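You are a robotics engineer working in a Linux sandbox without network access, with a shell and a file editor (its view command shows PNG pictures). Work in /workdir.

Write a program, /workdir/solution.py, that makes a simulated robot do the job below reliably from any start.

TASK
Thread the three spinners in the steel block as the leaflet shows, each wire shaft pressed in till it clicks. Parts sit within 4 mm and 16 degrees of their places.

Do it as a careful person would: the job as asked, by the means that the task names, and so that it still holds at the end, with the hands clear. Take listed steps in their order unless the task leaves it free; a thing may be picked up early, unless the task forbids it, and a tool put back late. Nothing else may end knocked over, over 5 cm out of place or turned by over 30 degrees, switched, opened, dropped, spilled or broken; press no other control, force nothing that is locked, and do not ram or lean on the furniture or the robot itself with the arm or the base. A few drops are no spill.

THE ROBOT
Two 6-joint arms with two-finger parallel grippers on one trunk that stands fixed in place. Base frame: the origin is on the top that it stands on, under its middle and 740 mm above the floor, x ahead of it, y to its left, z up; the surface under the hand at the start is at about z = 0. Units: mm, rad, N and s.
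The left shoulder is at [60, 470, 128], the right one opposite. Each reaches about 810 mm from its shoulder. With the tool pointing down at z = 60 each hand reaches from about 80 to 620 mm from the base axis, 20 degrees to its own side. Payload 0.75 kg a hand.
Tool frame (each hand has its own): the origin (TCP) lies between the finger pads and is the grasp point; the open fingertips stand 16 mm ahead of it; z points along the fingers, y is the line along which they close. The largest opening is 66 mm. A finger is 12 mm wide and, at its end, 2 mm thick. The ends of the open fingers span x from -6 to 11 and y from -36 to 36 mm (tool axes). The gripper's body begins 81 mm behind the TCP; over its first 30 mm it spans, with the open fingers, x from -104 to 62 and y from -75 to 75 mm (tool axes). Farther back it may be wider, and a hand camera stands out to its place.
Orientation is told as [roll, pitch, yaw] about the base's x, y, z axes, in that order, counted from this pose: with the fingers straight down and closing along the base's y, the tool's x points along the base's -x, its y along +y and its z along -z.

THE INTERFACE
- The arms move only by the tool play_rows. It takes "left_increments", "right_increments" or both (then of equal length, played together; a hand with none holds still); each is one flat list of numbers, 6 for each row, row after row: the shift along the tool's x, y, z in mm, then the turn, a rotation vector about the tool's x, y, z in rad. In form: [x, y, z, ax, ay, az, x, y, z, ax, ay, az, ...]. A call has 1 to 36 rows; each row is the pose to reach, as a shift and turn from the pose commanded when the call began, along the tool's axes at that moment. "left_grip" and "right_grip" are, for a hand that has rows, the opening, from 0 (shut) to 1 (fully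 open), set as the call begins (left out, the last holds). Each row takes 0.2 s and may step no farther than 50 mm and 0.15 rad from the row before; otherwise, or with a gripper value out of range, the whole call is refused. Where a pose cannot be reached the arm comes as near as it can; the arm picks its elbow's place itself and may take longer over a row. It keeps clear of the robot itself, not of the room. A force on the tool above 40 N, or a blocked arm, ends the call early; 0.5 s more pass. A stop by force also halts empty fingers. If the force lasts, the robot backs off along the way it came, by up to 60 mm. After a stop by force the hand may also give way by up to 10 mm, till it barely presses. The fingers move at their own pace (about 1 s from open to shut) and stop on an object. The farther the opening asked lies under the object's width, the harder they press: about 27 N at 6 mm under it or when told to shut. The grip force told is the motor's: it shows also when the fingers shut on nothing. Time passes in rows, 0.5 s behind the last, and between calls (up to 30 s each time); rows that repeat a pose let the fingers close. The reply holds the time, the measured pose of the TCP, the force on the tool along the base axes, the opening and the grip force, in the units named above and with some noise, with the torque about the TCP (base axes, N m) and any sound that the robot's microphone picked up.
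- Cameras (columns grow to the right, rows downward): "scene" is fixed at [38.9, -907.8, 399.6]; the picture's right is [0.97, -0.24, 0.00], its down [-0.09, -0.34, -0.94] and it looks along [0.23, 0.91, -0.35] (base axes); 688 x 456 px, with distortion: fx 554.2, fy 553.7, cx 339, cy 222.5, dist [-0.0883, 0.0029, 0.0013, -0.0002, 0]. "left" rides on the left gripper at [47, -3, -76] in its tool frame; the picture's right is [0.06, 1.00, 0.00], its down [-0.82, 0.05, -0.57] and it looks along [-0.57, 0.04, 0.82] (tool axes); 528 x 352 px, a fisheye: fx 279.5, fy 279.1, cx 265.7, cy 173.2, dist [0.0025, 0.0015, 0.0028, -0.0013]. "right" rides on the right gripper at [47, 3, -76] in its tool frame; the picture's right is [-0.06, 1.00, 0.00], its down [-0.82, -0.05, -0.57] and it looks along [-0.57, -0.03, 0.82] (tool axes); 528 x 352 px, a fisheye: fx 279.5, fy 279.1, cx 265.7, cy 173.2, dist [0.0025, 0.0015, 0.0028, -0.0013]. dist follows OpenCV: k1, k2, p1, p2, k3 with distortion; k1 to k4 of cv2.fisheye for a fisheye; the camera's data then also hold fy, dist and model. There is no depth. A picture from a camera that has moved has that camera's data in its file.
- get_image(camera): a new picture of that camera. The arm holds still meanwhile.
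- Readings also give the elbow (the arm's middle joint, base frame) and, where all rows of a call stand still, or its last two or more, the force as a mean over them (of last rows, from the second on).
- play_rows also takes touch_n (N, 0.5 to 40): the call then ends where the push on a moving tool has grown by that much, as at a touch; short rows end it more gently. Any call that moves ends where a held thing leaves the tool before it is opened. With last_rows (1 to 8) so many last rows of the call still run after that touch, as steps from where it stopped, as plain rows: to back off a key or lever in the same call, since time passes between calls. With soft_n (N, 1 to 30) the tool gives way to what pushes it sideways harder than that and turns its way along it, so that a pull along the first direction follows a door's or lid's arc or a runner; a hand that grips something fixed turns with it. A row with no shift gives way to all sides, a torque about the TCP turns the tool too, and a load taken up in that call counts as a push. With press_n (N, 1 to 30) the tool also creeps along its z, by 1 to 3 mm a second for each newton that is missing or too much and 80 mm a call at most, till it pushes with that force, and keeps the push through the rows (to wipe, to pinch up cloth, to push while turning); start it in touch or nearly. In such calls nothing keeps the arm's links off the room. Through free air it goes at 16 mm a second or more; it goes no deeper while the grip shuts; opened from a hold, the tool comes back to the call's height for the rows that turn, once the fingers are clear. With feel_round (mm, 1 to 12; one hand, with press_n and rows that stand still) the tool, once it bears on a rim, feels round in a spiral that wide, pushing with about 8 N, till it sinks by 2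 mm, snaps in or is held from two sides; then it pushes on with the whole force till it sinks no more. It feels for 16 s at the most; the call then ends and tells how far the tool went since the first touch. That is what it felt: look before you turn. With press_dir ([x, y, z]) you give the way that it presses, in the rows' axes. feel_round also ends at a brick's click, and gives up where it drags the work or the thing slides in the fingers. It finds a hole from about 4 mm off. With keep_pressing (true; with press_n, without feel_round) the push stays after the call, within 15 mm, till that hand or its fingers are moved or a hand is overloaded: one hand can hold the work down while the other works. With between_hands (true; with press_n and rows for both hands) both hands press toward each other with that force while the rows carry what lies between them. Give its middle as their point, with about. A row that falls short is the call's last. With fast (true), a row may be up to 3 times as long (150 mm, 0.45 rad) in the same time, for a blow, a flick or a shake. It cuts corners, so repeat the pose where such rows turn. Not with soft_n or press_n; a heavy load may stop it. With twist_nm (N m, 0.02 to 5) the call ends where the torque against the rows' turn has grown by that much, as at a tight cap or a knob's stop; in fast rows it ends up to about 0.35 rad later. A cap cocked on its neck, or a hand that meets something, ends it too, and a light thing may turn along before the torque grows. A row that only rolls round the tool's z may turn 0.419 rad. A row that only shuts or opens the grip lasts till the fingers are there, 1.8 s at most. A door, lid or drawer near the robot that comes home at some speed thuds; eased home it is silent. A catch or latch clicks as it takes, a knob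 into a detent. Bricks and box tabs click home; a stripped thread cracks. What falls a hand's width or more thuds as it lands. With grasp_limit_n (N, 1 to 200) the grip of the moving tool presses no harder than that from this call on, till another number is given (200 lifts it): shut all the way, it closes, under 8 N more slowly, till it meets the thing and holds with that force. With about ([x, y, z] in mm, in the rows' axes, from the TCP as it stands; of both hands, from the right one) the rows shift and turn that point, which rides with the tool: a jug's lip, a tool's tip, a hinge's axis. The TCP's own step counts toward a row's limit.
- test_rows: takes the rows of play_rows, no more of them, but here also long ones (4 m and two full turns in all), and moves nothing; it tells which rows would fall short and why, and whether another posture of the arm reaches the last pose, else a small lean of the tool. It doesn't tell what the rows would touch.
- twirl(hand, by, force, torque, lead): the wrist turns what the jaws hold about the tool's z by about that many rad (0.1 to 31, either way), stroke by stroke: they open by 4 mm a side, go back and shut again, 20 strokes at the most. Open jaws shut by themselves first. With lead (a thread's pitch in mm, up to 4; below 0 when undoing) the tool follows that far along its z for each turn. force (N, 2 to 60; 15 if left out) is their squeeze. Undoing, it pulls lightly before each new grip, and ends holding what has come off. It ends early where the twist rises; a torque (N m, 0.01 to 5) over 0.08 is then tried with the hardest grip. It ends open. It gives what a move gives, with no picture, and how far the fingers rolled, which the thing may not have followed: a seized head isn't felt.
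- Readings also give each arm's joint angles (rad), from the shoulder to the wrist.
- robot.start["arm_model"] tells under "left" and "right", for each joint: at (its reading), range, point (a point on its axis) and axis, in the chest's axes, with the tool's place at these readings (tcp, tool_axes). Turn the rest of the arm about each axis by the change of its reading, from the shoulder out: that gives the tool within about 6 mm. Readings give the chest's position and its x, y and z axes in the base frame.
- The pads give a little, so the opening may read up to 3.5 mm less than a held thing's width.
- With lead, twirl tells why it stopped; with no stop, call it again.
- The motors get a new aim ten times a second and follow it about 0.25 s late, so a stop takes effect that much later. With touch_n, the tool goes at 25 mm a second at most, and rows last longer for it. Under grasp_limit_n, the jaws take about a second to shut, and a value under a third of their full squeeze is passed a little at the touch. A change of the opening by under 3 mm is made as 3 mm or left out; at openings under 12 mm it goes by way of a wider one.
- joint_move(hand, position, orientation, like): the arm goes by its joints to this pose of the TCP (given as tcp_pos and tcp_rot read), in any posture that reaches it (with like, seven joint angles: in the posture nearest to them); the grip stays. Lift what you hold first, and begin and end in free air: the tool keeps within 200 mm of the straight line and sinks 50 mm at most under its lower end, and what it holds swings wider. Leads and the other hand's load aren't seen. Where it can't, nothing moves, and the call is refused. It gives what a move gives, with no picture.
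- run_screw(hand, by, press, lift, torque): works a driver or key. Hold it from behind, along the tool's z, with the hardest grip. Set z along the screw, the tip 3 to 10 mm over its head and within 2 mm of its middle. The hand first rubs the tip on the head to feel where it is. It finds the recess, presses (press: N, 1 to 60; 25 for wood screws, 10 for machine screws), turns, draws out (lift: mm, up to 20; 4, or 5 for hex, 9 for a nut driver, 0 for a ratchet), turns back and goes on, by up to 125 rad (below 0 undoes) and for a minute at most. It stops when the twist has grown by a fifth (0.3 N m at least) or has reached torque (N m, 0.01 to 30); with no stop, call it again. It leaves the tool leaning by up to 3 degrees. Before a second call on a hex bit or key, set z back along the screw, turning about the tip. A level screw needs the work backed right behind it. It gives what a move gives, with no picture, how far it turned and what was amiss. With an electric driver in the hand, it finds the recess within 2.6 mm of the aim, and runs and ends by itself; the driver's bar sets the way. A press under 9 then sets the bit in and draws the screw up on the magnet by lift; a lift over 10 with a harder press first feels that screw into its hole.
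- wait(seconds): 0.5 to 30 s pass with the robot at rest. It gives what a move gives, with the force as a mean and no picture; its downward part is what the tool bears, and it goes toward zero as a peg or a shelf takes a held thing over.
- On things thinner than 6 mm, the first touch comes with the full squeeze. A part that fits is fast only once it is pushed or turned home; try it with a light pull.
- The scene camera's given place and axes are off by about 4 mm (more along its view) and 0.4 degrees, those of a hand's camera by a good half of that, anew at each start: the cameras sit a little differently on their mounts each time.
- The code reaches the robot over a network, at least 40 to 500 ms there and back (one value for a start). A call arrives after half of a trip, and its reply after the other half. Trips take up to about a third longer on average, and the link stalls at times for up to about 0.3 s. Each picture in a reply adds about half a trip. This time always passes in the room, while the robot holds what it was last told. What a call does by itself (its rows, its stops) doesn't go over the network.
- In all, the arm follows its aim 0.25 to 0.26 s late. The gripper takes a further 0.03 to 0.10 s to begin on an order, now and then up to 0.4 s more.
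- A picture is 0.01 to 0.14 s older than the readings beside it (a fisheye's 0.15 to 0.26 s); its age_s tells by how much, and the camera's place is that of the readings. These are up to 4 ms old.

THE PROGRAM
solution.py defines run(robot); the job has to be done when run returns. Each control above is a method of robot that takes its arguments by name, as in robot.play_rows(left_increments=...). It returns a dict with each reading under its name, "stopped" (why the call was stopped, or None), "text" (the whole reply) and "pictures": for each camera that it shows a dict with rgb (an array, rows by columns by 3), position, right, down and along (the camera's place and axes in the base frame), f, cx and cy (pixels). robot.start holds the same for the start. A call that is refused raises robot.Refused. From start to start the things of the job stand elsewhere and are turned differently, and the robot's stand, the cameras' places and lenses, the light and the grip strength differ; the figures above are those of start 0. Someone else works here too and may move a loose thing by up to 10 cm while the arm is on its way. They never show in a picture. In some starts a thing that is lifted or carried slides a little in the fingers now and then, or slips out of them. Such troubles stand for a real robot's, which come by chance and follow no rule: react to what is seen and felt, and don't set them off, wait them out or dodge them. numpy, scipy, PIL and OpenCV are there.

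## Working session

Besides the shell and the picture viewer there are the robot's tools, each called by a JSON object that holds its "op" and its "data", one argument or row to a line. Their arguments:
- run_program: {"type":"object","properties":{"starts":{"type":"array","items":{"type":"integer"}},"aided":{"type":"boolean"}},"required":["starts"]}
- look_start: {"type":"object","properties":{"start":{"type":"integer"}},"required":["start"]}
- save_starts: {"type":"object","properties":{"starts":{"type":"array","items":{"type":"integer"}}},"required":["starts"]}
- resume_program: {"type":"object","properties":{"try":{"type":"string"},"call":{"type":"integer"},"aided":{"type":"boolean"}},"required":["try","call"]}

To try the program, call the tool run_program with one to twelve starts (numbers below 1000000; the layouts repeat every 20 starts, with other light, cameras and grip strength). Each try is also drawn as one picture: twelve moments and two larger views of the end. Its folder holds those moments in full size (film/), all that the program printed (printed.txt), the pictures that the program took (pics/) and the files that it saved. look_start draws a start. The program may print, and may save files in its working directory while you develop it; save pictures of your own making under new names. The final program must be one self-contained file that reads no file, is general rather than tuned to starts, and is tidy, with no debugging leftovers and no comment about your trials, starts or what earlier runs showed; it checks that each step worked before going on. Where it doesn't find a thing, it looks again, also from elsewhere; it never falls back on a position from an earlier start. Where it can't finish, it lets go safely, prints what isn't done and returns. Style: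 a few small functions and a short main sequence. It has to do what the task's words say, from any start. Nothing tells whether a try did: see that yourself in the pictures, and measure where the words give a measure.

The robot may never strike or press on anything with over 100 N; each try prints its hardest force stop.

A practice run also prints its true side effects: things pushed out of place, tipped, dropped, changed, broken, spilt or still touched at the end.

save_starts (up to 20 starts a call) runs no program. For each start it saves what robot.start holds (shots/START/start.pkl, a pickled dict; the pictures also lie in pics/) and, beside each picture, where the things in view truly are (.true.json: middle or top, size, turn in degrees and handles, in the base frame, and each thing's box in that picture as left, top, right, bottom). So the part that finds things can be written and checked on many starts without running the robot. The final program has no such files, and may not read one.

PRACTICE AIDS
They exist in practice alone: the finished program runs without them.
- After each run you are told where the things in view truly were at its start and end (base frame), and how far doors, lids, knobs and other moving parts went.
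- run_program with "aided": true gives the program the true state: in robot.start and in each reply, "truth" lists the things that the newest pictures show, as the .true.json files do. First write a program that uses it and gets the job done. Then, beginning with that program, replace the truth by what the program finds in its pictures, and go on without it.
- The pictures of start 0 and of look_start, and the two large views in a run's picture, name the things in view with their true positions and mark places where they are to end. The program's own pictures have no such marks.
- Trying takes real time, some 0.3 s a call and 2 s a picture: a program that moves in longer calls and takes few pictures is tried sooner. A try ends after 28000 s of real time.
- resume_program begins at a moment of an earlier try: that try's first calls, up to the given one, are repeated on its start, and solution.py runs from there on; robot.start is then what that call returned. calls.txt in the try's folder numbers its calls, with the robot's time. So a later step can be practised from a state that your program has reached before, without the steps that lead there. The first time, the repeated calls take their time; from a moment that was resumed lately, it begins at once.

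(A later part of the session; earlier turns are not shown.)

```bash
cd /workdir && cat src/55_shapes.py src/58_recipe.py
```

```text
# ---------------------------------------------------------------- what the things look like

# Mean and spread of log brightness, log red/green and log green/blue, with the table as the grey of 125.
MATERIALS = {
    'grey': ((-0.10, 0.00, 0.00), (0.35, 0.03, 0.035)),
    'wood': ((0.02, 0.17, 0.31), (0.28, 0.035, 0.07)),
    'white': ((0.40, 0.02, 0.03), (0.18, 0.03, 0.045)),
    'black': ((-0.90, 0.07, 0.09), (0.32, 0.07, 0.11)),
    'brass': ((-0.32, 0.25, 0.77), (0.38, 0.06, 0.17)),
    'purple': ((-0.45, 0.30, -0.57), (0.40, 0.08, 0.17)),
    'green': ((-0.64, -0.28, 0.90), (0.42, 0.11, 0.25)),
    'orange': ((-0.66, 0.66, 0.68), (0.42, 0.11, 0.22)),
    'red': ((-0.50, 0.93, 0.14), (0.32, 0.19, 0.10)),
    'yellow': ((-0.06, 0.14, 1.05), (0.25, 0.035, 0.22)),
}


def colour_features(rgb):
    red, green, blue = np.moveaxis(np.log((rgb + 8.0) / 133), -1, 0)
    return np.stack([(red + green + blue) / 3, red - green, green - blue], -1)


def belief_tables():
    """For each material, how sure a colour (in steps of 4) is to be of it."""
    grid = colour_features(np.mgrid[2:256:4, 2:256:4, 2:256:4].reshape(3, -1).T)
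    odds = {name: (1 + (((grid - mean) / spread) ** 2).sum(1) / 8) ** -5.5 / np.prod(spread)
            for name, (mean, spread) in MATERIALS.items()}
    total = sum(odds.values())
    tables = {name: (o / total).astype(np.float32) for name, o in odds.items()}
    tables['steel'] = tables['grey'] + tables['white'] + 0.5 * tables['black']
    tables['silver'] = 0.3 * tables['grey'] + tables['white']
    return tables


BELIEF = belief_tables()


def belief(rgb, material):
    step = np.clip(rgb, 0, 255).astype(np.int32) >> 2
    return BELIEF[material][(step[..., 0] << 12) + (step[..., 1] << 6) + step[..., 2]]


class Piece:
    """A convex piece of a thing, and at how many spots its outline is looked for.

    A piece that faces one way is a mark on the surface; one of two points is a thin line.
    """

    def __init__(self, points, material, spots, weight=1.0, faces=None):
        self.points, self.material, self.spots = np.asarray(points, float), material, spots
        self.weight, self.faces = weight, faces
        self.hull = ConvexHull(self.points) if faces is None and len(points) > 2 else None

    def skin(self):
        """Small balls all over its surface."""
        if len(self.points) == 2:
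            return rod(*self.points, 1.0, 3.0)
        corners = self.points[self.hull.simplices]
        points = np.linspace(corners, np.roll(corners, 1, 1), 12).reshape(-1, 3)
        points = points[np.unique(points // 4.5, axis=0, return_index=True)[1]]
        return np.c_[points, np.full(len(points), 0.5)]


def lathe(*profile):
    """Points of a body that is round about z, from (radius, height) pairs."""
    angle = np.arange(24) * np.pi / 12
    return np.vstack([np.c_[r * np.cos(angle + k / 8), r * np.sin(angle + k / 8), np.full(24, z)]
                      for k, (r, z) in enumerate(profile)])


def holes(height):
    return [Piece(lathe((2.0, z)), 'hole', 10, 0.5, faces) for z, faces in ((height - 0.5, UP), (0.5, -UP))]


def spoon():
    """Points of the blade's egg-shaped lens; it hangs toward +x."""
    ring, angle = np.repeat([1.0, 0.75, -0.75], 40), np.tile(np.arange(40) * np.pi / 20, 3)
    along, across = abs(ring) * np.cos(angle), abs(ring) * np.sin(angle)
    flat = np.c_[1.8 * np.sign(ring) * np.sqrt(1 - ring ** 2), 16.05 * across * (1 + 0.21 * along), -22.9 * (1 + along)]
    return flat @ about(1, -0.39).T + [8.87, 0, 8.3]


class Shape:
    """A kind of thing: its pieces in its own frame, whose z runs up the hole from the lower mouth."""

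    def __init__(self, kind, colour, pieces):
        self.kind, self.colour, self.pieces = kind, colour, pieces
        self.points = np.vstack([piece.points for piece in pieces])
        self.middle = (pieces[0].points.min(0) + pieces[0].points.max(0)) / 2
        self.balls = np.vstack([np.zeros((0, 4))] + [piece.skin() for piece in pieces if piece.faces is None])

    def __str__(self):
        return f'{self.colour} {self.kind}'


def bead(colour):
    height = np.linspace(-6, 6, 11)
    return Shape('bead', colour, [Piece(lathe(*zip(np.sqrt(6.6 ** 2 - height ** 2), height + 6)), colour, 32)] + holes(12))


def skirt(colour):
    return Shape('skirt', colour, [Piece(lathe((15.4, 2.3), (15.1, 11), (12.2, 23), (7.9, 34)), colour, 48, 0.2),
                                   Piece(lathe((7.35, 34), (7.35, 46.5), (6.4, 48)), colour, 32)] + holes(48)[:1])


def blade(colour):
    return Shape('blade', colour, [Piece(spoon(), 'brass' if colour == 'gold' else 'silver', 60),
                                   Piece(lathe((3.9, 0), (3.9, 11.8)), 'brass', 28)] + holes(11.8))


WEIGHT = Shape('weight', 'brass', [Piece(lathe((5.6, 0), (6.55, 2), (6.8, 6), (6.75, 12.5), (5.9, 19.4), (3.7, 25.3)), 'brass', 44)] + holes(25.3))
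WIRE_TIP, EYE_END = 141.0, -17.0
WIRE = Shape('wire', 'steel', [Piece(lathe((3.6, 0), (3.6, 39.5)), 'steel', 40, 0.5), Piece(lathe((6, -3), (6, 0)), 'brass', 24),
                               Piece(lathe((3.9, 39.5), (1.3, 43.5)), 'brass', 16),
                               Piece([(0, 0, 46), (0, 0, WIRE_TIP)], 'steel', 30)])


# ---------------------------------------------------------------- fitting a shape's outline to pictures

FAN = np.stack([f(np.arange(48) * np.pi / 24) for f in (np.cos, np.sin)], 1)


def outline(shape, eyes):
    """Spots on a shape's outline as seen from these eyes (in its frame), their outward normals and their weights."""
    ahead = unit(unit(shape.points - eyes[:, None]).mean(1))
    aside = unit(np.cross(ahead, [0.31, 0.52, 0.8]))
    fan = FAN @ np.stack([aside, np.cross(ahead, aside)], 1)
    each = np.arange(len(eyes))[:, None]

    def flat(points):
        rays = points - eyes[:, None]
        return rays / np.maximum(rays @ ahead[..., None], 1.0)

    spots, normals, limits = [], [], []
    for piece in shape.pieces:
        reach = flat(piece.points) @ flip(fan)
        corners = piece.points[reach.argmax(1)]
        sides = np.roll(corners, -1, 1) - corners
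        length = np.linalg.norm(flat(corners + sides) - flat(corners), axis=-1) + 1e-12
        ends = length.cumsum(1)
        at = (np.arange(piece.spots) + 0.5) / piece.spots * ends[:, -1:]
        k = (at[..., None] > ends[:, None]).sum(-1)
        spots.append(corners[each, k] + sides[each, k] * (1 - (ends[each, k] - at) / length[each, k])[..., None])
        normals.append(unit(np.cross(sides[each, k], spots[-1] - eyes[:, None])))
        limits.append(reach.max(1)[:, None] + 0.002)
    weights = []
    for piece, on_piece in zip(shape.pieces, spots):
        reach = flat(on_piece) @ flip(fan)
        weight = np.full(on_piece.shape[:2], piece.weight)
        if piece.faces is not None:
            weight *= unit(eyes[:, None] - on_piece) @ piece.faces > 0.3
        for other, limit in zip(shape.pieces, limits):
            if other is not piece and other.hull:
                if piece.faces is None or not np.isclose(other.points[:, 2], piece.points[0, 2], atol=0.6).any():
                    weight *= ~(reach < limit).all(-1)
        weights.append(weight)
    return np.concatenate(spots, 1), np.concatenate(normals, 1), np.concatenate(weights, 1)


def edge_signs(piece, colours):
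    """How much each step (of 0.6 pixels) along the normals looks like this piece's outline, from 0 to 1."""
    bright = colours[..., 4:-4, :].mean(-1) + 30
    if len(piece.points) == 2:
        colours = ndimage.uniform_filter1d(colours, 3, axis=1)
        left, right = (colours[..., 4:-4, :] - colours[..., s, :] for s in (slice(None, -8), slice(8, None)))
        ridge = np.sqrt(np.maximum((left * right).sum(-1), 0)) / bright
        return ridge ** 2 / (ridge ** 2 + 0.15 ** 2)
    change = colours[..., 5:-3, :] - colours[..., 3:-5, :]
    if piece.material == 'hole':
        edge = np.maximum(change.mean(-1), 0) / bright
        return edge ** 2 / (edge ** 2 + 0.15 ** 2)
    edge = np.linalg.norm(change, axis=-1) / bright
    own = belief(colours, piece.material)
    inside, outside = (own[..., :-8] + own[..., 2:-6]) / 2, (own[..., 8:] + own[..., 6:-2]) / 2
    return edge ** 2 / (edge ** 2 + 0.15 ** 2) * (0.12 + 0.88 * inside) * (1 - 0.7 * outside)


def read_outline(shape, p, R, views, blur, grown, pivot):
    """For each spot of the outline: pose lever, how far out the edge seems (pixels), its trust, its weight, its match."""
    eyes = (np.array([v.p for v in views]) - p) @ R
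    spots, normals, weights = outline(shape, eyes)
    pixel = np.linalg.norm(spots - eyes[:, None], axis=-1, keepdims=True) / 280
    reach = int(blur * 2.4 / 0.6) + 1
    steps = 0.6 * np.arange(-reach - 4, reach + 5)
    colours, seen = [], []
    for view, at, out in zip(views, p + spots @ R.T, normals * pixel @ R.T):
        start = view.pixels(at)
        where = (start[:, None] + (steps + grown)[:, None] * (view.pixels(at + out) - start)[:, None]).astype(np.float32)
        colours.append(cv2.remap(view.balanced(), where[..., 0], where[..., 1], cv2.INTER_LINEAR))
        seen.append(cv2.remap(view.uncovered(), where[..., 0], where[..., 1], cv2.INTER_NEAREST))
    colours, seen, steps = np.array(colours, np.float32), np.array(seen, bool), steps[4:-4]
    parts = np.split(colours, np.cumsum([piece.spots for piece in shape.pieces])[:-1], 1)
    signs = np.concatenate([edge_signs(*pair) for pair in zip(shape.pieces, parts)], 1) * seen[..., 4:-4]
    weights = weights * seen[..., reach + 2:reach + 7].all(-1)
    odds = signs ** 2 * np.exp(-0.5 * (steps / blur) ** 2) + 1e-9
    total = odds.sum(-1)
    mean = odds @ steps / total
    sharp = np.clip(1 - (odds @ steps ** 2 / total - mean ** 2) / blur ** 2, 0.4, 1)
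    levers = np.concatenate([normals, np.cross(spots - pivot, normals)], -1) / pixel
    match = signs[..., reach - 1:reach + 2].max(-1)
    return levers, mean / sharp, sharp * total / (total + 0.03 * blur), weights, match


class Sighting:
    """A shape's pose, with how well it matches the pictures and how well they pin it down."""

    def __init__(self, shape, p, R):
        self.shape, self.p, self.R = shape, np.array(p, float), np.array(R, float)
        self.match, self.score, self.spread = 0.0, 0.0, np.full(6, np.inf)

    def at(self, local):
        return self.p + np.asarray(local, float) @ self.R.T

    def depth_of(self, points):
        """How far inside the thing each point lies; below zero outside."""
        local = np.c_[(points - self.p) @ self.R, np.ones(len(points))]
        return np.max([-(local @ piece.hull.equations.T).max(1) for piece in self.shape.pieces if piece.hull], 0)

    def in_frame(self, p, R):
        """The same pose, told in the frame (p, R)."""
        return Sighting(self.shape, (self.p - p) @ R, R.T @ self.R)

    def from_frame(self, p, R):
        return Sighting(self.shape, p + R @ self.p, R @ self.R)

    @property
    def balls(self):
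        return np.c_[self.at(self.shape.balls[:, :3]), self.shape.balls[:, 3]]

    @property
    def middle(self):
        return self.at(self.shape.middle)

    @property
    def axis(self):
        return self.R[:, 2]

    @property
    def heading(self):
        return np.arctan2(self.R[1, 0], self.R[0, 0])


def fit(guess, views, shift=8.0, swivel=0.4, blurs=(4, 3, 2, 1.5, 1, 1, 1), axes=np.eye(3), pivot=None):
    """The pose near a guess at which the outline meets the edges in the pictures.

    shift and swivel tell how far off the guess may be, along and about the given axes through the pivot.
    """
    shape, pivot = guess.shape, guess.shape.middle if pivot is None else pivot
    place, R, grown, own = guess.at(pivot), guess.R, 0.0, guess.R.T @ axes
    prior = block_diag(*(own / np.square(leeway) @ own.T for leeway in (shift, swivel)), 0.3 ** -2)
    for blur in blurs:
        levers, offsets, trust, weights, match = read_outline(shape, place - R @ pivot, R, views, blur, grown, pivot)
        levers = np.concatenate([levers, np.ones_like(levers[..., :1])], -1).reshape(-1, 7)
        weighted = levers.T * (trust * weights).ravel() / blur ** 2
        normal = weighted @ levers + prior
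        moved = np.r_[(place - guess.at(pivot)) @ guess.R, rotvec(guess.R.T @ R), grown]
        step = np.linalg.solve(normal, weighted @ offsets.ravel() - prior @ moved)
        place, R, grown = place + R @ step[:3], R @ turn(step[3:6]), grown + step[6]
    found = Sighting(shape, place - R @ pivot, R)
    found.match = (match * weights).sum() / (weights.sum() + 2)
    found.spread = np.sqrt(np.diag(np.linalg.inv(normal)))[:6]
    return found


def share_of(material, points, views):
    """The share of these points (a set for each picture) that show this material."""
    beliefs = []
    for view, own in zip(views, points):
        where = view.pixels(own)[None].astype(np.float32)
        clear = cv2.remap(view.uncovered(), where, None, cv2.INTER_NEAREST) > 0
        beliefs.extend(belief(cv2.remap(view.balanced(), where, None, cv2.INTER_LINEAR)[clear], material))
    return (np.sum(beliefs) + 0.3) / (len(beliefs) + 1)


def contrast(seen, views):
    """How well a sighting's pieces are filled with their colours, and what lies round the main piece is not."""
    spots, normals, _ = outline(seen.shape, (np.array([v.p for v in views]) - seen.p) @ seen.R)
    main, filled = seen.shape.pieces[0], []
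    for piece, rim in zip(seen.shape.pieces, np.split(spots, np.cumsum([p.spots for p in seen.shape.pieces]), 1)):
        if piece.hull:
            middle = piece.points.mean(0)
            filled.append(share_of(piece.material, seen.at(middle + np.hstack([0.3 * (rim - middle), 0.7 * (rim - middle)])), views))
    round_it = main.material != 'steel' and share_of(main.material, seen.at(spots + 3 * normals)[:, :main.spots], views)
    return np.prod(filled) ** (1 / len(filled)) * (1 - round_it)


def best_fit(guesses, views, **options):
    """Of the fits that start from these guesses, the one whose outline and colours agree best with the pictures."""
    fits = [fit(guess, views, **options) for guess in guesses]
    for seen in fits:
        seen.score = seen.match * contrast(seen, views)
    return max(fits, key=lambda s: s.score)


def line_profile(view, points, offsets):
    """The sideways direction, and how clearly a thin line shows at these offsets (mm) beside an upright row of points."""
    aside = unit(np.cross(points[0] - view.p, UP))
    flank = max(1.1, np.linalg.norm(points[0] - view.p) / 100)
    where = [view.pixels(points[:, None] + (offsets + d)[:, None] * aside).astype(np.float32) for d in (0, -flank, flank)]
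    line, left, right = (cv2.blur(cv2.remap(view.balanced(), w, None, cv2.INTER_LINEAR).astype(np.float32), (1, 7)) for w in where)
    seen = np.min([cv2.erode(cv2.remap(view.uncovered(), w, None, cv2.INTER_NEAREST), np.ones((7, 1))) for w in where], 0)
    ridge = np.sqrt(np.maximum(((line - left) * (line - right)).sum(-1), 0)) / (line.mean(-1) + 30)
    return aside, (seen * ridge / (ridge + 0.06)).sum(0) / (seen.sum(0) + 8)


def find_line(views, low, high, leeway):
    """How far an upright wire stands from where it is expected, and in how many pictures it shows there."""
    offsets, shifts = np.arange(-8, 8.01, 0.1), grid(np.arange(-5, 5.1, 0.2), np.arange(-5, 5.1, 0.2), 0)
    profiles = [line_profile(view, np.linspace(low, high, 60), offsets) for view in views]
    score = sum(np.interp(shifts @ aside, offsets, profile) for aside, profile in profiles)
    best = shifts[np.argmax(score - 0.03 * (shifts ** 2).sum(1) / leeway ** 2)]
    normal, pull, count = np.eye(3) / leeway ** 2, np.zeros(3), 0
    for aside, profile in profiles:
        near = abs(offsets - best @ aside) < 0.9
        peak = np.maximum(profile - 0.5 * (profile[near].max() + np.median(profile)), 0) * near
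        if profile[near].max() > np.median(profile) + 0.1:
            normal, pull = normal + np.outer(aside, aside) / 0.2 ** 2, pull + aside * (peak @ offsets / peak.sum()) / 0.2 ** 2
            count += 1
    return np.linalg.solve(normal, pull), count


# The tilts (degrees, about the thing's y) at which each kind comes to rest, and the headings tried for each.
RESTS = {'bead': [(0, 1)], 'weight': [(0, 1), (90, 8)], 'skirt': [(0, 1), (100, 8)], 'blade': [(-48, 10), (116, 10)],
         'wire': [(90, 24)]}


def best_views(views, point, count=7):
    """The nearest pictures that show this point."""
    def shows(view):
        return (abs(view.pixels(point) - view.lens.centre) < [250, 162]).all() and np.isinf(
            view.to_fingers(unit(point - view.p)[None], 2.0))[0]
    return sorted(filter(shows, views), key=lambda v: np.linalg.norm(v.p - point))[:count]


def identify(shape, point, views):
    """The best pose of a shape whose middle is near this point, however it may lie."""
    pixel = np.mean([np.linalg.norm(v.p - point) for v in views]) / 280
    coarse = np.maximum(np.array([5.0, 4.0, 3.0, 2.0]) / pixel * np.ptp(shape.pieces[0].points, axis=0).max() / 45, 2)
    poses = [about(2, 2 * np.pi * k / count) @ about(1, np.radians(tilt))
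             for tilt, count in RESTS[shape.kind] for k in range(count)]
    swivel = 0.01 if shape.kind == 'bead' else 0.4
    rough = [fit(Sighting(shape, point - R @ shape.middle, R), views, swivel=swivel, blurs=[*coarse, 1.5]) for R in poses]
    return best_fit(sorted(rough, key=lambda s: -s.match)[:3], views, swivel=swivel, blurs=(2, 2, 1.5, 1, 1, 1))


# ---------------------------------------------------------------- the leaflet's recipe

SKIRTS = {colour: skirt(colour) for colour in ('purple', 'green', 'orange')}
BEADS = {colour: bead(colour) for colour in ('white', 'yellow', 'black', 'purple', 'red')}
GOLD, SILVER = blade('gold'), blade('silver')
# The leaflet's steps in their order: what goes on the wire at each label.
STEPS = [{'purple': WIRE, 'green': WIRE, 'orange': WIRE},
         SKIRTS,
         {'purple': WEIGHT, 'green': WEIGHT, 'orange': WEIGHT},
         {'purple': BEADS['white'], 'green': BEADS['yellow'], 'orange': BEADS['black']},
         {'purple': BEADS['purple'], 'green': GOLD, 'orange': GOLD},
         {'purple': SILVER, 'green': BEADS['red'], 'orange': BEADS['white']},
         {'purple': BEADS['red']}]
# The way the blades point, from the direction purple to orange.
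BLADE_HEADING = np.radians(-21.0)
```

```bash
cd /workdir && cat src/64_bench.py src/66_plan.py
```

```text
# ---------------------------------------------------------------- what is known of the table

def upright(thing, height):
    """The same thing, level and at this height."""
    return Sighting(thing.shape, np.r_[thing.p[:2], height], about(2, thing.heading))


class Bench:
    """The two hands, the fixtures, the loose parts and what is on each wire so far."""

    def __init__(self, hands):
        self.hands, self.stacks, self.loose = hands, {colour: [] for colour in STATIONS}, []
        self.views, self.boards, self.block, self.leaflet = [], {}, None, None

    def other(self, hand):
        return self.hands[hand is self.hands[0]]

    def take_stock(self, views):
        """Finds the fixtures and all the parts that aren't threaded yet in the pictures of a survey."""
        wood = from_above(views, BOARD_TOP, ['wood'])['wood']
        self.views, self.boards = views, {side: find_board(views, wood, side) for side in PEGS}
        before, self.block = self.block, find_block(views, self.block)
        for thing in self.threaded():
            moved = thing.in_frame(before.p, before.R).from_frame(np.r_[self.block.p[:2], before.p[2]], self.block.R)
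            thing.p, thing.R = moved.p, moved.R
        wanted = [shape for colour in STATIONS for shape in self.missing(colour)]
        racked = [fit(Sighting(WIRE, p, np.eye(3)), best_views(views, p + 50 * UP), 3.0, 0.03) for p in self.boards[-1].at(RACK)]
        wires = sorted(racked, key=lambda w: -w.match)[:wanted.count(WIRE)]
        self.loose = wires + find_parts(views, [s for s in wanted if s is not WIRE], self.likely, wires + self.threaded())

    def likely(self, shape, point):
        """Nil inside the leaflet, the block and the boards' labels, and low far from the board that a shape belongs to."""
        barred = [Slab(board.at((-101, 0, 0)), board.R, (6, 45, BOARD_TOP + 2)) for board in self.boards.values()]
        barred += [self.leaflet, Slab(self.block.p, self.block.R, (130, 30, BLOCK_TOP))]
        home = self.boards[1 if shape.kind in ('bead', 'blade') else -1]
        return all(slab.gap(point) > 0 for slab in barred) * (1.0 if np.linalg.norm(point - home.p) < 280 else 0.4)

    def level(self):
        """Tilts and lifts the frame so that the things rest at the known heights of table, boards, pegs and rack."""
        feet = [self.block.p] + [board.at((-101, 0, 0)) for board in self.boards.values()]
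        for thing in self.loose:
            points = thing.at(thing.shape.points)
            foot = points[points[:, 2].argmin()]
            rests = np.array([RACK_TOP] if thing.shape is WIRE else [0, BOARD_TOP, 20.0])
            feet.append(foot - UP * rests[abs(foot[2] - self.block.p[2] - rests).argmin()])
        rows = np.c_[np.array(feet)[:, :2], np.ones(len(feet))]
        plane = least_squares(lambda c: rows @ c - np.array(feet)[:, 2], [0, 0, self.block.p[2]], loss='cauchy').x
        p, R = plane[2] * UP, turn([plane[1], -plane[0], 0])
        for arm in (hand.arm for hand in self.hands):
            arm.shoulder, arm.axes = (arm.shoulder - p) @ R, R.T @ arm.axes
        for view in self.views:
            view.locate()
        self.loose = [thing.in_frame(p, R) for thing in self.loose]
        self.block = upright(self.block.in_frame(p, R), 0)
        self.boards = {side: upright(board.in_frame(p, R), 0) for side, board in self.boards.items()}

    def threaded(self):
        return [thing for stack in self.stacks.values() for thing in stack]

    def missing(self, colour):
        return [step[colour] for step in STEPS if colour in step][len(self.stacks[colour]):]

    def hole(self, colour):
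        return self.block.at((STATIONS[colour], 0, BLOCK_TOP))

    def room(self, hand, but=None):
        """What this hand has to keep clear of, leaving out one thing."""
        balls = [thing.balls for thing in self.loose + self.threaded() if thing is not but]
        balls += [rod(board.at((x, y, BOARD_TOP)), board.at((x, y, top - 3.5)), 3.5)
                  for side, board in self.boards.items() for x, y, top in PEGS[side]]
        slabs = [Slab(board.p, board.R, (110, 100, BOARD_TOP)) for board in self.boards.values()]
        slabs += [Slab(self.boards[-1].at((84, 0, 0)), self.boards[-1].R, (13, 86, RACK_TOP)),
                  Slab(self.block.p, self.block.R, (130, 30, BLOCK_TOP)), self.leaflet]
        return Room(hand, self.other(hand), balls, slabs)


# ---------------------------------------------------------------- choosing grasps and postures

class Site:
    """Where a kind of thing can be held: its width there, the ends of the line on which the pads touch, and a cost."""

    def __init__(self, width, low, high, cost=0.0, force=200.0):
        self.width, self.touch, self.cost, self.force = width, np.linspace(low, high, 6), cost, force
        self.middle = self.touch.mean(0)


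SITES = {'wire': [Site(7.5, 4 * UP, 4 * UP)],
         'skirt': [Site(15.0, 37 * UP, 46 * UP), Site(29.6, 8 * UP, 14 * UP, 6.0, 8.0)],
         'weight': [Site(14.0, 5 * UP, 12 * UP)],
         'bead': [Site(13.0, 6 * UP, 6 * UP)],
         'blade': [Site(9.0, 3 * UP, 13 * UP), Site(33.4, (20.5, 0, -12.5), (22.0, 0, -15.5), 4.0, 12.0)]}
# The height on each kind's axis that has to meet the hole or the wire's tip.
MOUTH = {'wire': EYE_END, 'skirt': 34.0, 'weight': 0.0, 'bead': 0.0, 'blade': 0.0}
SKIRT_SEAT = 8.0


class Held(Sighting):
    """A thing in a hand, told in the tool's frame."""

    def __init__(self, thing, site):
        super().__init__(thing.shape, thing.p, thing.R)
        self.site, self.score = site, thing.score

    def tool_pose(self, foot, axes):
        """The TCP and the tool's axes that put the thing in this pose."""
        R = axes @ self.R.T
        return foot - R @ self.p, R

    def load(self):
        """A few points spread over the thing."""
        points = self.balls[:, :3] if self.shape is not WIRE else np.vstack([self.balls[:, :3], self.at(EYE_END * UP)])
        return points[np.unique(points // 9, axis=0, return_index=True)[1]]


def seat_of(bench, colour, shape):
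    """Where the foot of the next thing at this station is to end."""
    stack = bench.stacks[colour]
    if shape is WIRE:
        return bench.hole(colour) + 3 * UP
    if shape.kind == 'skirt':
        return stack[0].at((0, 0, SKIRT_SEAT))
    top = stack[-1].p[2] + max(piece.points[:, 2].max() for piece in stack[-1].shape.pieces if piece.hull)
    return stack[0].at((0, 0, top - stack[0].p[2]))


def entry_of(bench, colour, shape):
    """The point that the mouth of the next thing at this station has to pass."""
    return bench.hole(colour) if shape is WIRE else bench.stacks[colour][0].at((0, 0, WIRE_TIP))


def room_cost(room, q, opening, least=0.6):
    """The cost of how little room each posture leaves; infinite where there is too little."""
    fine, cost = room.hand.arm.allows(q, 0.06), np.full(len(q), np.inf)
    if fine.any():
        front, rest = room.gaps(q[fine], opening)
        cost[fine] = np.where((front > least) & (rest > 4), short_of(front, 3.0, 1.6) + short_of(rest, 14, 6), np.inf)
    return cost


def descents(bench, room, colour, held, headings):
    """For each heading of a held thing over its station: a cost, and how far above its seat the hand has to let go."""
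    kind, arm = held.shape.kind, room.hand.arm
    seat, entry = seat_of(bench, colour, held.shape), entry_of(bench, colour, held.shape)
    fall = entry[2] - seat[2] - MOUTH[kind]
    above = np.r_[fall + max(MOUTH[kind], 0) + 20, np.maximum(fall - 7, 0) * np.array([1, 0.7, 0.45, 0.25, 0.12]), 3, 1]
    q = arm.inverse(*held.tool_pose((seat + above[:, None] * UP)[:, None], about(2, headings)))
    costs = np.full(q.shape[:2], np.inf)
    for k in range(len(above)):
        going = np.isfinite(costs[k - 1]) & (abs(q[k] - q[k - 1]).max(1) < 1.2) if k else np.ones(len(headings), bool)
        costs[k, going] = room_cost(room, q[k, going], held.site.width + 3, -0.5) + arm.strain(q[k, going]) * (1 if k < 2 else 0.3)
    total = np.maximum.accumulate(np.nan_to_num(costs, nan=np.inf, posinf=np.inf))[1:] + above[1:, None] / (0.5 if kind == 'wire' else 12)
    return total.min(0), above[1:][total.argmin(0)]


def heading_error(bench, heading):
    return wrap(heading - bench.block.heading - BLADE_HEADING)


def best_descent(bench, room, colour, held, step=6):
    """The cost, the thing's heading and the height of letting go for the best way to bring it down at its station."""
    headings = np.radians(np.arange(0, 360, step)) - heading_error(bench, 0.0)
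    costs, above = descents(bench, room, colour, held, headings)
    if held.shape.kind == 'blade':
        off = abs(heading_error(bench, headings))
        costs = costs + 0.8 * (off > 0.01) + 0.3 * off
    return costs.min(), headings[costs.argmin()], above[costs.argmin()]


def holds(shape, site):
    """Ways to hold a shape at a site: the TCP and the tool's axes in its frame, a cost, and groups of like ways.

    A wire is held with a corner of the fingertips just above its flange, to press on it there.
    """
    sides = np.arange(0, 360, 10) if shape.kind != 'blade' else (0, 180) if site.cost else np.r_[-20:21:10, 160:201:10]
    if shape is WIRE:
        lean, side, z = grid(np.radians((-50, -45, 45, 50, 55)), np.radians(sides), 16).T
        x = np.where(lean > 0, 8.0, -3.5)
    else:
        lean, side, x, z = grid(np.radians(np.arange(-170, 181, 10)), np.radians(sides), (-5.5, -3, 0, 2.5, 5, 7.5, 10), (8, 10.5, 12.5, 14.5)).T
    R, pad, middle = tool_axes(side, lean), np.c_[x, 0 * x, z], site.middle
    on_pad = pad[:, None] + (site.touch - middle) @ R
    firm = np.clip(np.minimum(7.25 - abs(on_pad[..., 0] - 2.25), 16 - on_pad[..., 2]) / 5, 0, 1).mean(1)
    cost = site.cost + (shape.kind == 'blade') * 8 * np.sin(side) ** 2
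    if shape is not WIRE:
        cost += np.where(firm > 0.15, 5 * (1 - firm) ** 2, np.inf)
    return middle - apply(R, pad), R, cost, lean + 10 * (shape.kind == 'blade') * (np.cos(side) < 0)


def threading_cost(bench, hand, colour):
    """Rates a way of holding a thing by how well it can be seen and brought down at this station."""
    room = bench.room(hand)

    def cost(held):
        lean = np.arctan2(-held.axis[0], -held.axis[2])
        if abs(lean) > 1.95:
            return np.inf
        sight = 0.5 * (lean - 0.5) ** 2 if lean > 0 else 0.4 + 1.2 * min(-2 * lean, 1) + 0.3 * lean ** 2
        return sight + best_descent(bench, room, colour, held, 15)[0]
    return cost


class Grasp:
    def __init__(self, hand, thing, site, p, R, opening, cost):
        self.hand, self.thing, self.site, self.p, self.R, self.opening, self.cost = hand, thing, site, p, R, opening, cost


def plan_grasp(bench, hand, thing, onward, near=None, limit=np.inf):
    """The best grasp of a thing that costs less than the limit, or None.

    onward rates each way of holding it for what is to follow; near are tool axes to keep to.
    """
    arm, room, best = hand.arm, bench.room(hand), None
    room.sunk = np.clip(-room.to_slabs(thing.at(thing.shape.points)).min(), 0, 3)
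    if thing.shape.kind != 'blade' and thing.axis[2] < 0.99:
        level = unit(np.cross(UP, thing.axis))
        thing.R = np.c_[np.cross(level, thing.axis), level, thing.axis]
    for site in SITES[thing.shape.kind]:
        local_p, local_R, cost, group = holds(thing.shape, site)
        p, R = thing.at(local_p), thing.R @ local_R
        q = arm.inverse(p, R)
        cost = cost + arm.strain(q) + 6 * R[:, 2, 1] ** 2 + 0.4 * R[:, 2, 0] ** 2
        if near is not None:
            cost += np.minimum(4 * np.linalg.norm(rotvec(R @ near.T), axis=1), 1.0)
        cost[~(arm.allows(q, 0.08) & (R[:, 2, 2] < -0.3) & (cost < limit))] = np.inf
        for value in np.unique(group[np.isfinite(cost)]):
            k = np.flatnonzero(group == value)[cost[group == value].argmin()]
            cost[group == value] += onward(Held(thing.in_frame(p[k], R[k]), site))
        order = np.argsort(cost)
        for first in range(0, len(order), 150):
            some = order[first:first + 150]
            some = some[cost[some] < limit]
            if not len(some):
                break
            own = ((thing.balls[:, :3] - p[some, None]) @ R[some]).astype(np.float32)
            some = some[np.min([solid.gap(own, site.width + 2).min(1) for solid in GRIPPER], 0) > 0]
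            for slack, extra in ((13.0, 0.0), (8.0, 0.8)):
                total = cost[some] + extra + approach_cost(room, p[some], R[some], site.width + slack)
                if total.min(initial=np.inf) < limit:
                    k, limit = some[total.argmin()], total.min()
                    best = Grasp(hand, thing, site, p[k], R[k], site.width + slack, limit)
    return best


def approach_cost(room, p, R, opening):
    """The cost of the tightest place on the way along the fingers to each pose."""
    worst = np.zeros(len(p))
    for back in (0, 8, 16, 26):
        going = np.isfinite(worst)
        q = room.hand.arm.inverse(p[going] - back * R[going, :, 2], R[going])
        worst[going] = np.maximum(worst[going], room_cost(room, q, opening))
    return worst


def viewing_costs(room, points, p, R):
    """Joint angles for these tool poses, and how poorly and how unsafely the camera sees some points from each."""
    hand, (eye, axes) = room.hand, room.hand.mount()
    q, load = hand.arm.inverse(p, R), hand.held and hand.held.load()
    local = (points - p[:, None]) @ R - eye
    rays, away = unit(local), np.linalg.norm(local, axis=-1)
    seen = (abs(hand.lens.pixels(local @ axes) - hand.lens.centre) < [235, 155]).all(-1)
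    seen &= np.min([finger.hit(eye, rays, hand.opening, 2.0) for finger in FINGERS], 0) > away
    if load is not None:
        seen &= (((load - eye) ** 2).sum(1) - (rays @ (load - eye).T) ** 2).min(-1) > (LOAD_RADIUS + 3) ** 2
    gap = room.room_at(q, hand.opening, load)
    cost = np.where(gap > 5, 6 * (1 - seen.mean(1)) + away.mean(1) / 50 + short_of(gap, 14, 4.5) + hand.arm.strain(q), np.inf)
    if np.isinf(cost.min()):
        raise Stopped('no place to look from')
    return q, cost


def viewpoints_beside(room, points, p, R):
    """Two postures near a pose and with its axes, from which some points are seen from different sides."""
    aside = unit(R[:, 1] * [1, 1, 0])
    offsets = grid(np.arange(-60, 61, 20), np.arange(-48, 49, 12), (-30, -15, 0, 15, 35, 60, 100))
    places = p + offsets @ np.array([np.cross(aside, UP), aside, UP])
    q, cost = viewing_costs(room, points, places, R)
    cost = cost + np.linalg.norm(offsets, axis=1) / 70
    eyes = places + R @ room.hand.mount()[0] - points.mean(0)
    x, y, _ = unit(eyes).T
    apart, round_it = cdist(unit(eyes), unit(eyes)), abs(np.outer(x, y) - np.outer(y, x))
    pairs = cost[:, None] + cost + short_of(apart, 0.55, 0.15) + short_of(round_it, 0.25, 0.1)
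    return sorted(q[list(np.unravel_index(pairs.argmin(), pairs.shape))], key=lambda q: np.linalg.norm(q - room.hand.joints))


def side_view(room, thing):
    """A tool pose near the present posture for a picture of a thing from the side, as joint angles."""
    heading, lean, y, z = grid(np.radians(np.arange(0, 360, 15)), np.radians((20, 35, 50)), (-10, 10), (38, 60)).T
    R = tool_axes(heading, lean)
    q, cost = viewing_costs(room, few(thing.balls), thing.middle - apply(R, np.c_[0 * y + 15, y, z]), R)
    return q[np.argmin(cost + np.linalg.norm(np.nan_to_num(q) - room.hand.joints, axis=1) + (lean - 0.8) ** 2)]


def few(balls):
    return balls[::len(balls) // 25 + 1, :3]
```

```bash
cd /workdir && cat src/70_picking.py src/72_threading.py
```

```text
# ---------------------------------------------------------------- picking up and laying down

CLOSE_BLURS = (8, 6, 4, 3, 2, 1.5, 1, 1)
LEAST_SCORE = 0.07
BACK_OFF = 26.0


def sharpen(thing, views):
    """Updates a thing's pose from close pictures."""
    shape, standing = thing.shape, thing.axis[2] > 0.98
    swivel = 0.2 if not standing else 0.06 if shape.kind == 'skirt' else 0.003
    if standing and shape.kind != 'skirt':
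        thing.R = upright(thing, 0).R
    seen = best_fit([thing], views, shift=6.0, swivel=swivel, blurs=CLOSE_BLURS)
    if seen.score < 0.25:
        guesses = [Sighting(shape, thing.p + shift, thing.R) for shift in grid((-7, 0, 7), (-7, 0, 7), 0)]
        seen = best_fit(guesses + [identify(shape, thing.middle, views)], views, shift=6.0, swivel=swivel, blurs=CLOSE_BLURS)
    note('  sharpen', shape, 'score %.2f match %.2f' % (seen.score, seen.match), 'moved', seen.middle - thing.middle, 'turned %.1f' % np.degrees(np.linalg.norm(rotvec(seen.R @ thing.R.T))), 'tilt %.1f' % np.degrees(np.arccos(min(seen.axis[2], 1))), 'low %.1f' % seen.at(shape.points)[:, 2].min(), fits=[(seen, views)])  #D
    if seen.score < LEAST_SCORE:
        raise Stopped(f'the {shape} is not where it was')
    thing.p, thing.R = seen.p, seen.R


def sight_held(hand, views):
    """Updates the pose of the thing in the fingers. One camera hardly sees it swing, so that takes clear evidence."""
    held, views = hand.held, [view.in_hand() for view in views]
    up, pads = unit(hand.pose[1][2] * [1, 0, 1]), held.at(held.site.middle)
    options = dict(axes=np.c_[np.cross([0, 1, 0], up), [0, 1, 0], up], blurs=CLOSE_BLURS, pivot=held.site.middle)
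    seen = best_fit([held], views, shift=(0.05, 0.6, 2.0), swivel=(0.04, 0.003, 0.1), **options)
    guesses = [Sighting(held.shape, pads + R @ (held.p - pads) - drop * up, R @ held.R)
               for R in about(1, np.radians((-50, -25, 0, 25, 50))) for drop in (0, 4)]
    other = best_fit(guesses, views, shift=(1.0, 0.6, 3.0), swivel=(0.04, 0.3, 0.1), **options)
    note('   loose score %.2f match %.2f' % (other.score, other.match), 'moved', (other.at(held.site.middle) - pads) @ options['axes'], 'turned', np.degrees(rotvec(other.R @ held.R.T)) @ options['axes'])  #D
    if other.score > 1.3 * seen.score + 0.02:
        seen = other
    note('  held score %.2f match %.2f' % (seen.score, seen.match), 'moved', (seen.at(held.site.middle) - pads) @ options['axes'], 'turned', np.degrees(rotvec(seen.R @ held.R.T)) @ options['axes'], 'y %.2f' % seen.at(held.site.middle)[1], 'lean %.0f' % np.degrees(np.arctan2(-seen.axis[0], -seen.axis[2])), 'op', hand.opening, fits=[(seen, views)])  #D
    if hand.opening < 0.3 * held.site.width:
        raise Stopped(f'the {held.shape} has left the fingers')
    hand.held = Held(seen, held.site)


def close_on(bench, grasp):
    """Goes to a planned grasp and shuts the fingers on the thing."""
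    hand, back = grasp.hand, -grasp.R[:, 2]
    bench.room(hand).travel(hand.arm.inverse(grasp.p + BACK_OFF * back, grasp.R))
    hand.home_in(grasp.p, grasp.R, back, (17, 9, 4, 0), 0.9)
    hand.grip(0, 6, grasp_limit_n=grasp.site.force)
    note('  shut', hand.opening, 'off', (hand.pose[0] - grasp.p) @ grasp.R, np.degrees(rotvec(grasp.R.T @ hand.pose[1])))  #D
    if not -4 - 0.15 * grasp.site.width < hand.opening - grasp.site.width < 2:
        hand.grip(grasp.opening, 4)
        hand.line(grasp.p + BACK_OFF * back, grasp.R)
        raise Stopped(f'the fingers missed the {grasp.thing.shape}')
    held = Held(grasp.thing.in_frame(*hand.pose), grasp.site)
    note('  in hand y %.1f' % held.at(grasp.site.middle)[1], fits=[(held, [])])  #D
    held.p[1] -= held.at(grasp.site.middle)[1]
    return held


def look_and_plan(bench, grasp, onward):
    """Looks at a thing from beside its grasp and plans the grasp anew."""
    hand, thing, views = grasp.hand, grasp.thing, []
    for _ in range(3):
        hand.grip(grasp.opening, 3)
        room = bench.room(hand)
        views += room.pictures_from(viewpoints_beside(room, few(thing.balls), grasp.p - grasp.R @ (10, 0, 32), grasp.R))
        sharpen(thing, views)
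        before, grasp = grasp, plan_grasp(bench, hand, thing, onward, near=grasp.R)
        if grasp is None:
            raise Stopped(f'no way to grasp the {thing.shape}')
        note('  replanned', grasp)  #D
        if np.linalg.norm(rotvec(grasp.R @ before.R.T)) < 0.4:
            break
    if grasp.opening != before.opening:
        hand.grip(grasp.opening, 4)
    return grasp


def pick_up(bench, grasp, onward):
    """Takes a loose thing and lifts it off whatever it is on."""
    grasp = look_and_plan(bench, grasp, onward)
    hand, thing = grasp.hand, grasp.thing
    hand.held = close_on(bench, grasp)
    bench.loose.remove(thing)
    balls = bench.room(hand).balls
    through = balls[np.linalg.norm(balls[:, :2] - thing.p[:2], axis=1) < 5]
    lift = max((through[:, 2] + through[:, 3]).max(initial=0) - thing.p[2] + 14, 32)
    hand.line(hand.pose[0] + lift * UP, grasp.R, step=7)
    sight_held(hand, [hand.look()])


def resting_places(bench, hand):
    """Poses on the bare table for the held thing, the likely best first: in free room, its top toward the shoulder."""
    held, room, arm = hand.held, bench.room(hand), hand.arm
    spots = grid(np.arange(150, 480, 30), np.arange(-480, 481, 30), 8)
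    free = np.min([room.to_balls(spots, room.balls)] + [slab.gap(spots) for slab in room.slabs], 0)
    way = (arm.shoulder - spots)[:, :2]
    cost = short_of(free, 70, 20) + ((np.linalg.norm(way, axis=1) - 390) / 80) ** 2
    places = []
    for k in np.argsort(np.where(free > 35, cost, np.inf))[:14]:
        for tilt, _ in RESTS[held.shape.kind] + [(90, 0)] * (held.shape.kind == 'bead'):
            swerve = np.radians(np.arange(-180, 180, 20))
            axes = about(2, np.arctan2(way[k, 1], way[k, 0]) + swerve + np.pi * (tilt < 0)) @ about(1, np.radians(tilt))
            middle = spots[k] * [1, 1, 0] + (1.5 - ((held.shape.points - held.shape.middle) @ axes[0, 2]).min()) * UP
            feet = middle - apply(axes, held.shape.middle)
            q = arm.inverse(*held.tool_pose(feet, axes))
            total = cost[k] + room_cost(room, q, held.site.width + 8, -2.0) + arm.strain(q) + (tilt != 0) * (1 + 2 * swerve ** 2)
            places += [(total[j], Sighting(held.shape, feet[j], axes[j])) for j in np.flatnonzero(np.isfinite(total))]
    return [place for _, place in sorted(places, key=lambda pair: pair[0])]


def lay_down(bench, hand, rate=None):
    """Puts the held thing on the bare table; rate gives the cost of going on from a place."""
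    held, places = hand.held, resting_places(bench, hand)
    if not places:
        raise Stopped(f'no place to lay the {held.shape} down')
    place = min(places[:12:2], key=rate) if rate else places[0]
    p, R = held.tool_pose(place.p, place.R)
    note('  lay down', place.p, 'tilt %.0f' % np.degrees(np.arccos(place.axis[2])))  #D
    bench.room(hand).travel(hand.arm.inverse(p + 25 * UP, R))
    for above in (12, 5, 0):
        hand.line(p + above * UP, R, step=4, learn=above > 0)
    bench.loose.append(held.from_frame(*hand.pose))
    let_go(hand, p - BACK_OFF * R[:, 2])


def let_go(hand, away):
    """Opens the fingers and draws the TCP back to this point."""
    held, hand.held = hand.held, None
    hand.grip(held.site.width + 10, 4)
    hand.line(away, step=7)


def park(bench, hand):
    bench.room(hand).travel(parked(hand))


def best_grasp(bench, things, onward):
    """The best grasp of any of these things, with the nearer hand if that does well; onward gives a hand's rating."""
    best = None
    for hand in sorted(bench.hands, key=lambda h: min(np.linalg.norm(t.p - h.arm.shoulder) for t in things)):
        if best is None or best.cost > 5:
            for thing in things:
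                best = plan_grasp(bench, hand, thing, onward(hand), limit=best.cost if best else 25) or best
    return best


def fetch(bench, colour, shape):
    """Gets a thing into a hand in a way that lets it be threaded; one that lies awkwardly is laid elsewhere first."""
    def onward(hand):
        return threading_cost(bench, hand, colour)

    def rate(place):
        grasp = best_grasp(bench, [place], onward)
        return grasp.cost if grasp else np.inf

    for worst in (7.0, 11.0, 25.0):
        things = [thing for thing in bench.loose if thing.shape is shape]
        things = [thing for thing in things if np.linalg.norm((thing.p - bench.hole(colour))[:2]) < 5] or things
        if not things:
            raise Stopped(f'no {shape} in sight')
        grasp = best_grasp(bench, things, onward)
        note(' plan', grasp)  #D
        shift = None if grasp and grasp.cost < worst else best_grasp(bench, things, lambda hand: lambda held: 0.0)
        if shift and not (grasp and grasp.cost < shift.cost + 2):
            note(' shift', shift)  #D
            pick_up(bench, shift, lambda held: 0.0)
            lay_down(bench, shift.hand, rate)
            park(bench, shift.hand)
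        elif grasp:
            pick_up(bench, grasp, onward(grasp.hand))
            return grasp.hand
        else:
            break
    raise Stopped(f'no way to grasp the {shape}')


# ---------------------------------------------------------------- threading

JOINT_STIFFNESS = np.array([60.0, 200, 400, 20, 135, 10]) * 1e3
# Where to try, ahead of and beside the place that the pictures give.
SEARCH = [(0, 0), (0, 0), (1.6, 0), (-1.6, 0), (3.2, 0), (-3.2, 0), (0, 1.6), (0, -1.6)]


def target_of(bench, colour):
    """What to look for at a station: its hole and label, or the free end of its wire."""
    if not bench.stacks[colour]:
        return Sighting(Shape('hole', colour, marks(colour, STATIONS[colour])), bench.block.p, bench.block.R)
    wire = bench.stacks[colour][0]
    bare = max(seat_of(bench, colour, WEIGHT)[2] - wire.p[2] + 1, WIRE_TIP - 50)
    return Sighting(Shape('tip', colour, [Piece([bare * UP, WIRE_TIP * UP], 'steel', 30)]), wire.p, wire.R)


def plan_descent(bench, hand, colour):
    """The held thing's axes on the way down at this station, and how far above its seat to let go."""
    cost, heading, above = best_descent(bench, bench.room(hand), colour, hand.held)
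    note('  descent cost %.1f heading %.0f above %.0f' % (cost, np.degrees(heading_error(bench, heading)), above))  #D
    if np.isinf(cost):
        raise Stopped(f'no way to bring the {hand.held.shape} down as it is held')
    return about(2, heading), above


def take_aim(bench, hand, colour, axes):
    """Looks at the station from two sides, and updates its place and that of the thing in the fingers."""
    room, shape, target = bench.room(hand), hand.held.shape, target_of(bench, colour)
    p, R = hand.held.tool_pose(entry_of(bench, colour, shape) + (12 - min(MOUTH[shape.kind], 0)) * UP, axes)
    points = target.at(target.shape.pieces[0].points[::6] if shape is WIRE else np.linspace(*target.shape.points, 6))
    views = room.pictures_from(viewpoints_beside(room, points, p, R))
    sight_held(hand, views)
    views = [view.without(hand.held) for view in views]
    seen = fit(target, views, (3.0, 3.0, 0.7 if shape is WIRE else 0.01), (1e-3, 1e-3, 0.02), CLOSE_BLURS)
    note('  target match %.2f' % seen.match, 'moved', seen.middle - target.middle, 'spread', seen.spread[:3], fits=[(seen, views)])  #D
    if seen.match < 0.2 or seen.spread[:2].max() > 1.0:
        raise Stopped(f'the {colour} {target.shape.kind} is not where it was')
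    if shape is WIRE:
        bench.block = upright(Sighting(BLOCK, seen.p, seen.R), seen.p[2])
    for thing in bench.stacks[colour]:
        thing.p = thing.p + (seen.middle - target.middle) * [1, 1, 0]


def enter(hand, mouth, axes):
    """Lowers the mouth of the held thing through this point; tells whether it went in, and rises again if not."""
    p, R = hand.held.tool_pose(mouth - MOUTH[hand.held.shape.kind] * UP, axes)
    hand.home_in(p + 2.5 * UP, R, UP, (8, 3.5, 0), 0.7)
    note('  hover', hand.pose[0] - p)  #D
    for depth in (1.5, 4.5, 8):
        hand.line(p - depth * UP, R, step=1.6, learn=False)
        note('   depth', depth, hand.pose[0] - p + depth * UP)  #D
        if np.linalg.norm(hand.pose[0] - p + depth * UP) > (3.6 if hand.held.shape is WIRE else 2.6):
            break
    else:
        sight_held(hand, [hand.look()])
        thing = hand.held.from_frame(*hand.pose)
        note('   apart', np.cross(mouth - thing.p, thing.axis))  #D
        if np.linalg.norm(np.cross(mouth - thing.p, thing.axis)) < 3.2 and thing.axis[2] > 0.97:
            return True
    hand.line(p + (14 + max(MOUTH[hand.held.shape.kind], 0)) * UP, R, step=4, learn=False)
    return False


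def press_home(hand):
    """Pushes straight down, ever harder, till the wire clicks; the joints are loaded in step so that the hand stays put."""
    rest, (p, R), idle = hand.aim, hand.pose, hand.force
    per_newton, drift = -hand.arm.jacobian(hand.joints)[2] / JOINT_STIFFNESS, np.zeros(6)
    for push in range(4, 50, 3):
        aim = rest + push * per_newton + drift
        hand.send([(hand.aim + aim) / 2, aim, aim])
        note('   push', push, hand.pose[0] - p, np.degrees(rotvec(hand.pose[1] @ R.T)), 'F', hand.force - idle, 'raw %.0f' % np.linalg.norm(hand.force), hand.clicked)  #D
        if hand.clicked or np.linalg.norm(hand.force) > 35:
            break
        drift += 0.8 * np.nan_to_num(hand.arm.inverse(np.r_[p[:2], hand.pose[0][2]], R) - hand.joints)
    hand.send(np.linspace(hand.aim, hand.q + hand.lag.mean(0), 4)[1:])


def put_on(bench, hand, colour):
    """Brings the held thing onto its wire, or a wire into its hole, lowers it to its seat and lets go."""
    shape = hand.held.shape
    for k, (ahead, aside) in enumerate(SEARCH):
        axes, above = plan_descent(bench, hand, colour)
        if k < 2 or k % 2 == 0:
            take_aim(bench, hand, colour, axes)
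            axes, above = plan_descent(bench, hand, colour)
        entry, kind = entry_of(bench, colour, shape), shape.kind
        p, R = hand.held.tool_pose(entry + (max(18, 8 + MOUTH[kind]) - MOUTH[kind]) * UP, axes)
        bench.room(hand).travel(hand.arm.inverse(p, R))
        hand.clicked = False
        if enter(hand, entry + ahead * unit(np.cross(R[:, 1], UP)) + aside * R[:, 1], axes):
            break
        sight_held(hand, [hand.look()])
    else:
        raise Stopped(f'the {shape} does not go in')
    start, seat = hand.pose[0], seat_of(bench, colour, shape)
    p = np.r_[start[:2], start[2] + seat[2] + above - hand.held.from_frame(*hand.pose).p[2]]
    try:
        hand.line(p + 3 * UP if start[2] > p[2] + 6 else start, R, step=7, learn=False)
        hand.line(p, R, step=2, learn=False)
        note('  seated', hand.pose[0] - p, hand.opening)  #D
        if shape is WIRE:
            press_home(hand)
    finally:
        let_go(hand, hand.pose[0] - BACK_OFF * R[:, 2] if shape is WIRE else start + 26 * UP)


def on_station(bench, hand, colour, shape, seat):
    """Looks for a shape at a station, on this seat or anywhere above it."""
    views = []
    top = seat[2] if shape is WIRE else entry_of(bench, colour, shape)[2] - MOUTH[shape.kind]
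    headings = np.radians(np.arange(0, 360, 30 if shape.kind == 'blade' else 360)) - heading_error(bench, 0.0)
    for heights in ([seat[2]], np.arange(seat[2], top + 6, 6)):
        room, spot = bench.room(hand), Sighting(shape, seat + (np.mean(heights) - seat[2]) * UP, about(2, headings[0]))
        room.balls = np.vstack([room.balls, rod(spot.p, np.r_[seat[:2], top + 5], 6)] + [Sighting(shape, seat, R).balls[::3] for R in about(2, headings)])
        p, R = hand.arm.forward(side_view(room, spot))[:2]
        for q in viewpoints_beside(room, few(spot.balls), p, R):
            clear = room.room_at(hand.joints[None], hand.opening)[0] > 10
            views += (room if clear else bench.room(hand)).pictures_from([q])
        guesses = [Sighting(shape, np.r_[seat[:2], z], R) for z in heights for R in about(2, headings)]
        rough = sorted((fit(g, views, (1, 1, 5), (0.05, 0.05, 0.3), (8, 5, 3, 1.5)) for g in guesses), key=lambda s: -s.match)
        seen = best_fit(rough[:4], views, shift=(1, 1, 5), swivel=(0.05, 0.05, 0.3), blurs=(3, 2, 1.5, 1, 1))
        note('  on station score %.2f match %.2f' % (seen.score, seen.match), 'off', seen.p - seat, 'tilt %.1f' % np.degrees(np.arccos(min(seen.axis[2], 1))), 'heading %.1f' % np.degrees(heading_error(bench, seen.heading)), fits=[(seen, views)])  #D
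        if seen.score > 1.5 * LEAST_SCORE and np.linalg.norm((seen.p - seat)[:2]) < 4:
            return seen
    return None


# ---------------------------------------------------------------- turning the blades

HEADING_TOLERANCE = np.radians(5.0)


def best_arc(bench, room, thing, held):
    """The postures that turn a held blade about its wire toward its heading, as far as there is room, and what is left."""
    arm, error, arcs = room.hand.arm, heading_error(bench, thing.heading), []
    for angle in (-error, np.sign(error) * 2 * np.pi - error):
        turns = np.linspace(0, angle, int(abs(angle) / 0.09) + 2)
        p, R = held.tool_pose(thing.p, about(2, turns) @ thing.R)
        q, back = arm.inverse(p, R), arm.inverse(p - BACK_OFF * R[..., 2], R)
        free = arm.allows(q, 0.06) & arm.allows(back, 0.06) & (abs(np.diff(q, axis=0, prepend=q[:1])).max(1) < 0.4)
        count = free.cumprod().sum()
        cost = arm.strain(q[:count]) + np.maximum(*(room_cost(room, at[:count], held.site.width + 8, -1.0) for at in (q, back)))
        count = max((cost < 9).cumprod().sum(), 1)
        arcs.append((q[:count], abs(angle - turns[count - 1]) + 0.05 * abs(angle)))
        if count == len(turns):
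            break
    return min(arcs, key=lambda arc: arc[1])


def turn_blade(bench, colour, thing):
    """Grips a threaded blade, turns it toward the heading that the leaflet shows, lets go and looks at it."""
    def onward(hand):
        room = bench.room(hand, but=thing)
        return lambda held: 5 * best_arc(bench, room, thing, held)[1]

    grasp = best_grasp(bench, [thing], onward)
    note(' turn', grasp, 'by %.0f' % -np.degrees(heading_error(bench, thing.heading)))  #D
    if grasp is None:
        raise Stopped(f'no way to grasp the {thing.shape}')
    hand = grasp.hand
    grasp = look_and_plan(bench, grasp, onward(hand))
    hand.held = close_on(bench, grasp)
    try:
        hand.follow(best_arc(bench, bench.room(hand, but=thing), thing, hand.held)[0], learn=False)
        thing.R = hand.held.from_frame(*hand.pose).R
        note('  turned to %.0f' % np.degrees(heading_error(bench, thing.heading)))  #D
    finally:
        let_go(hand, hand.pose[0] - BACK_OFF * hand.pose[1][:, 2])
    sight_blade(bench, hand, colour, thing)


def sight_blade(bench, hand, colour, thing):
    seen = on_station(bench, hand, colour, thing.shape, bench.stacks[colour][0].at((0, 0, thing.p[2] - bench.stacks[colour][0].p[2])))
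    if seen is None:
        raise Stopped(f'the {thing.shape} is not on the {colour} wire')
    thing.p, thing.R = seen.p, seen.R
    park(bench, hand)
```

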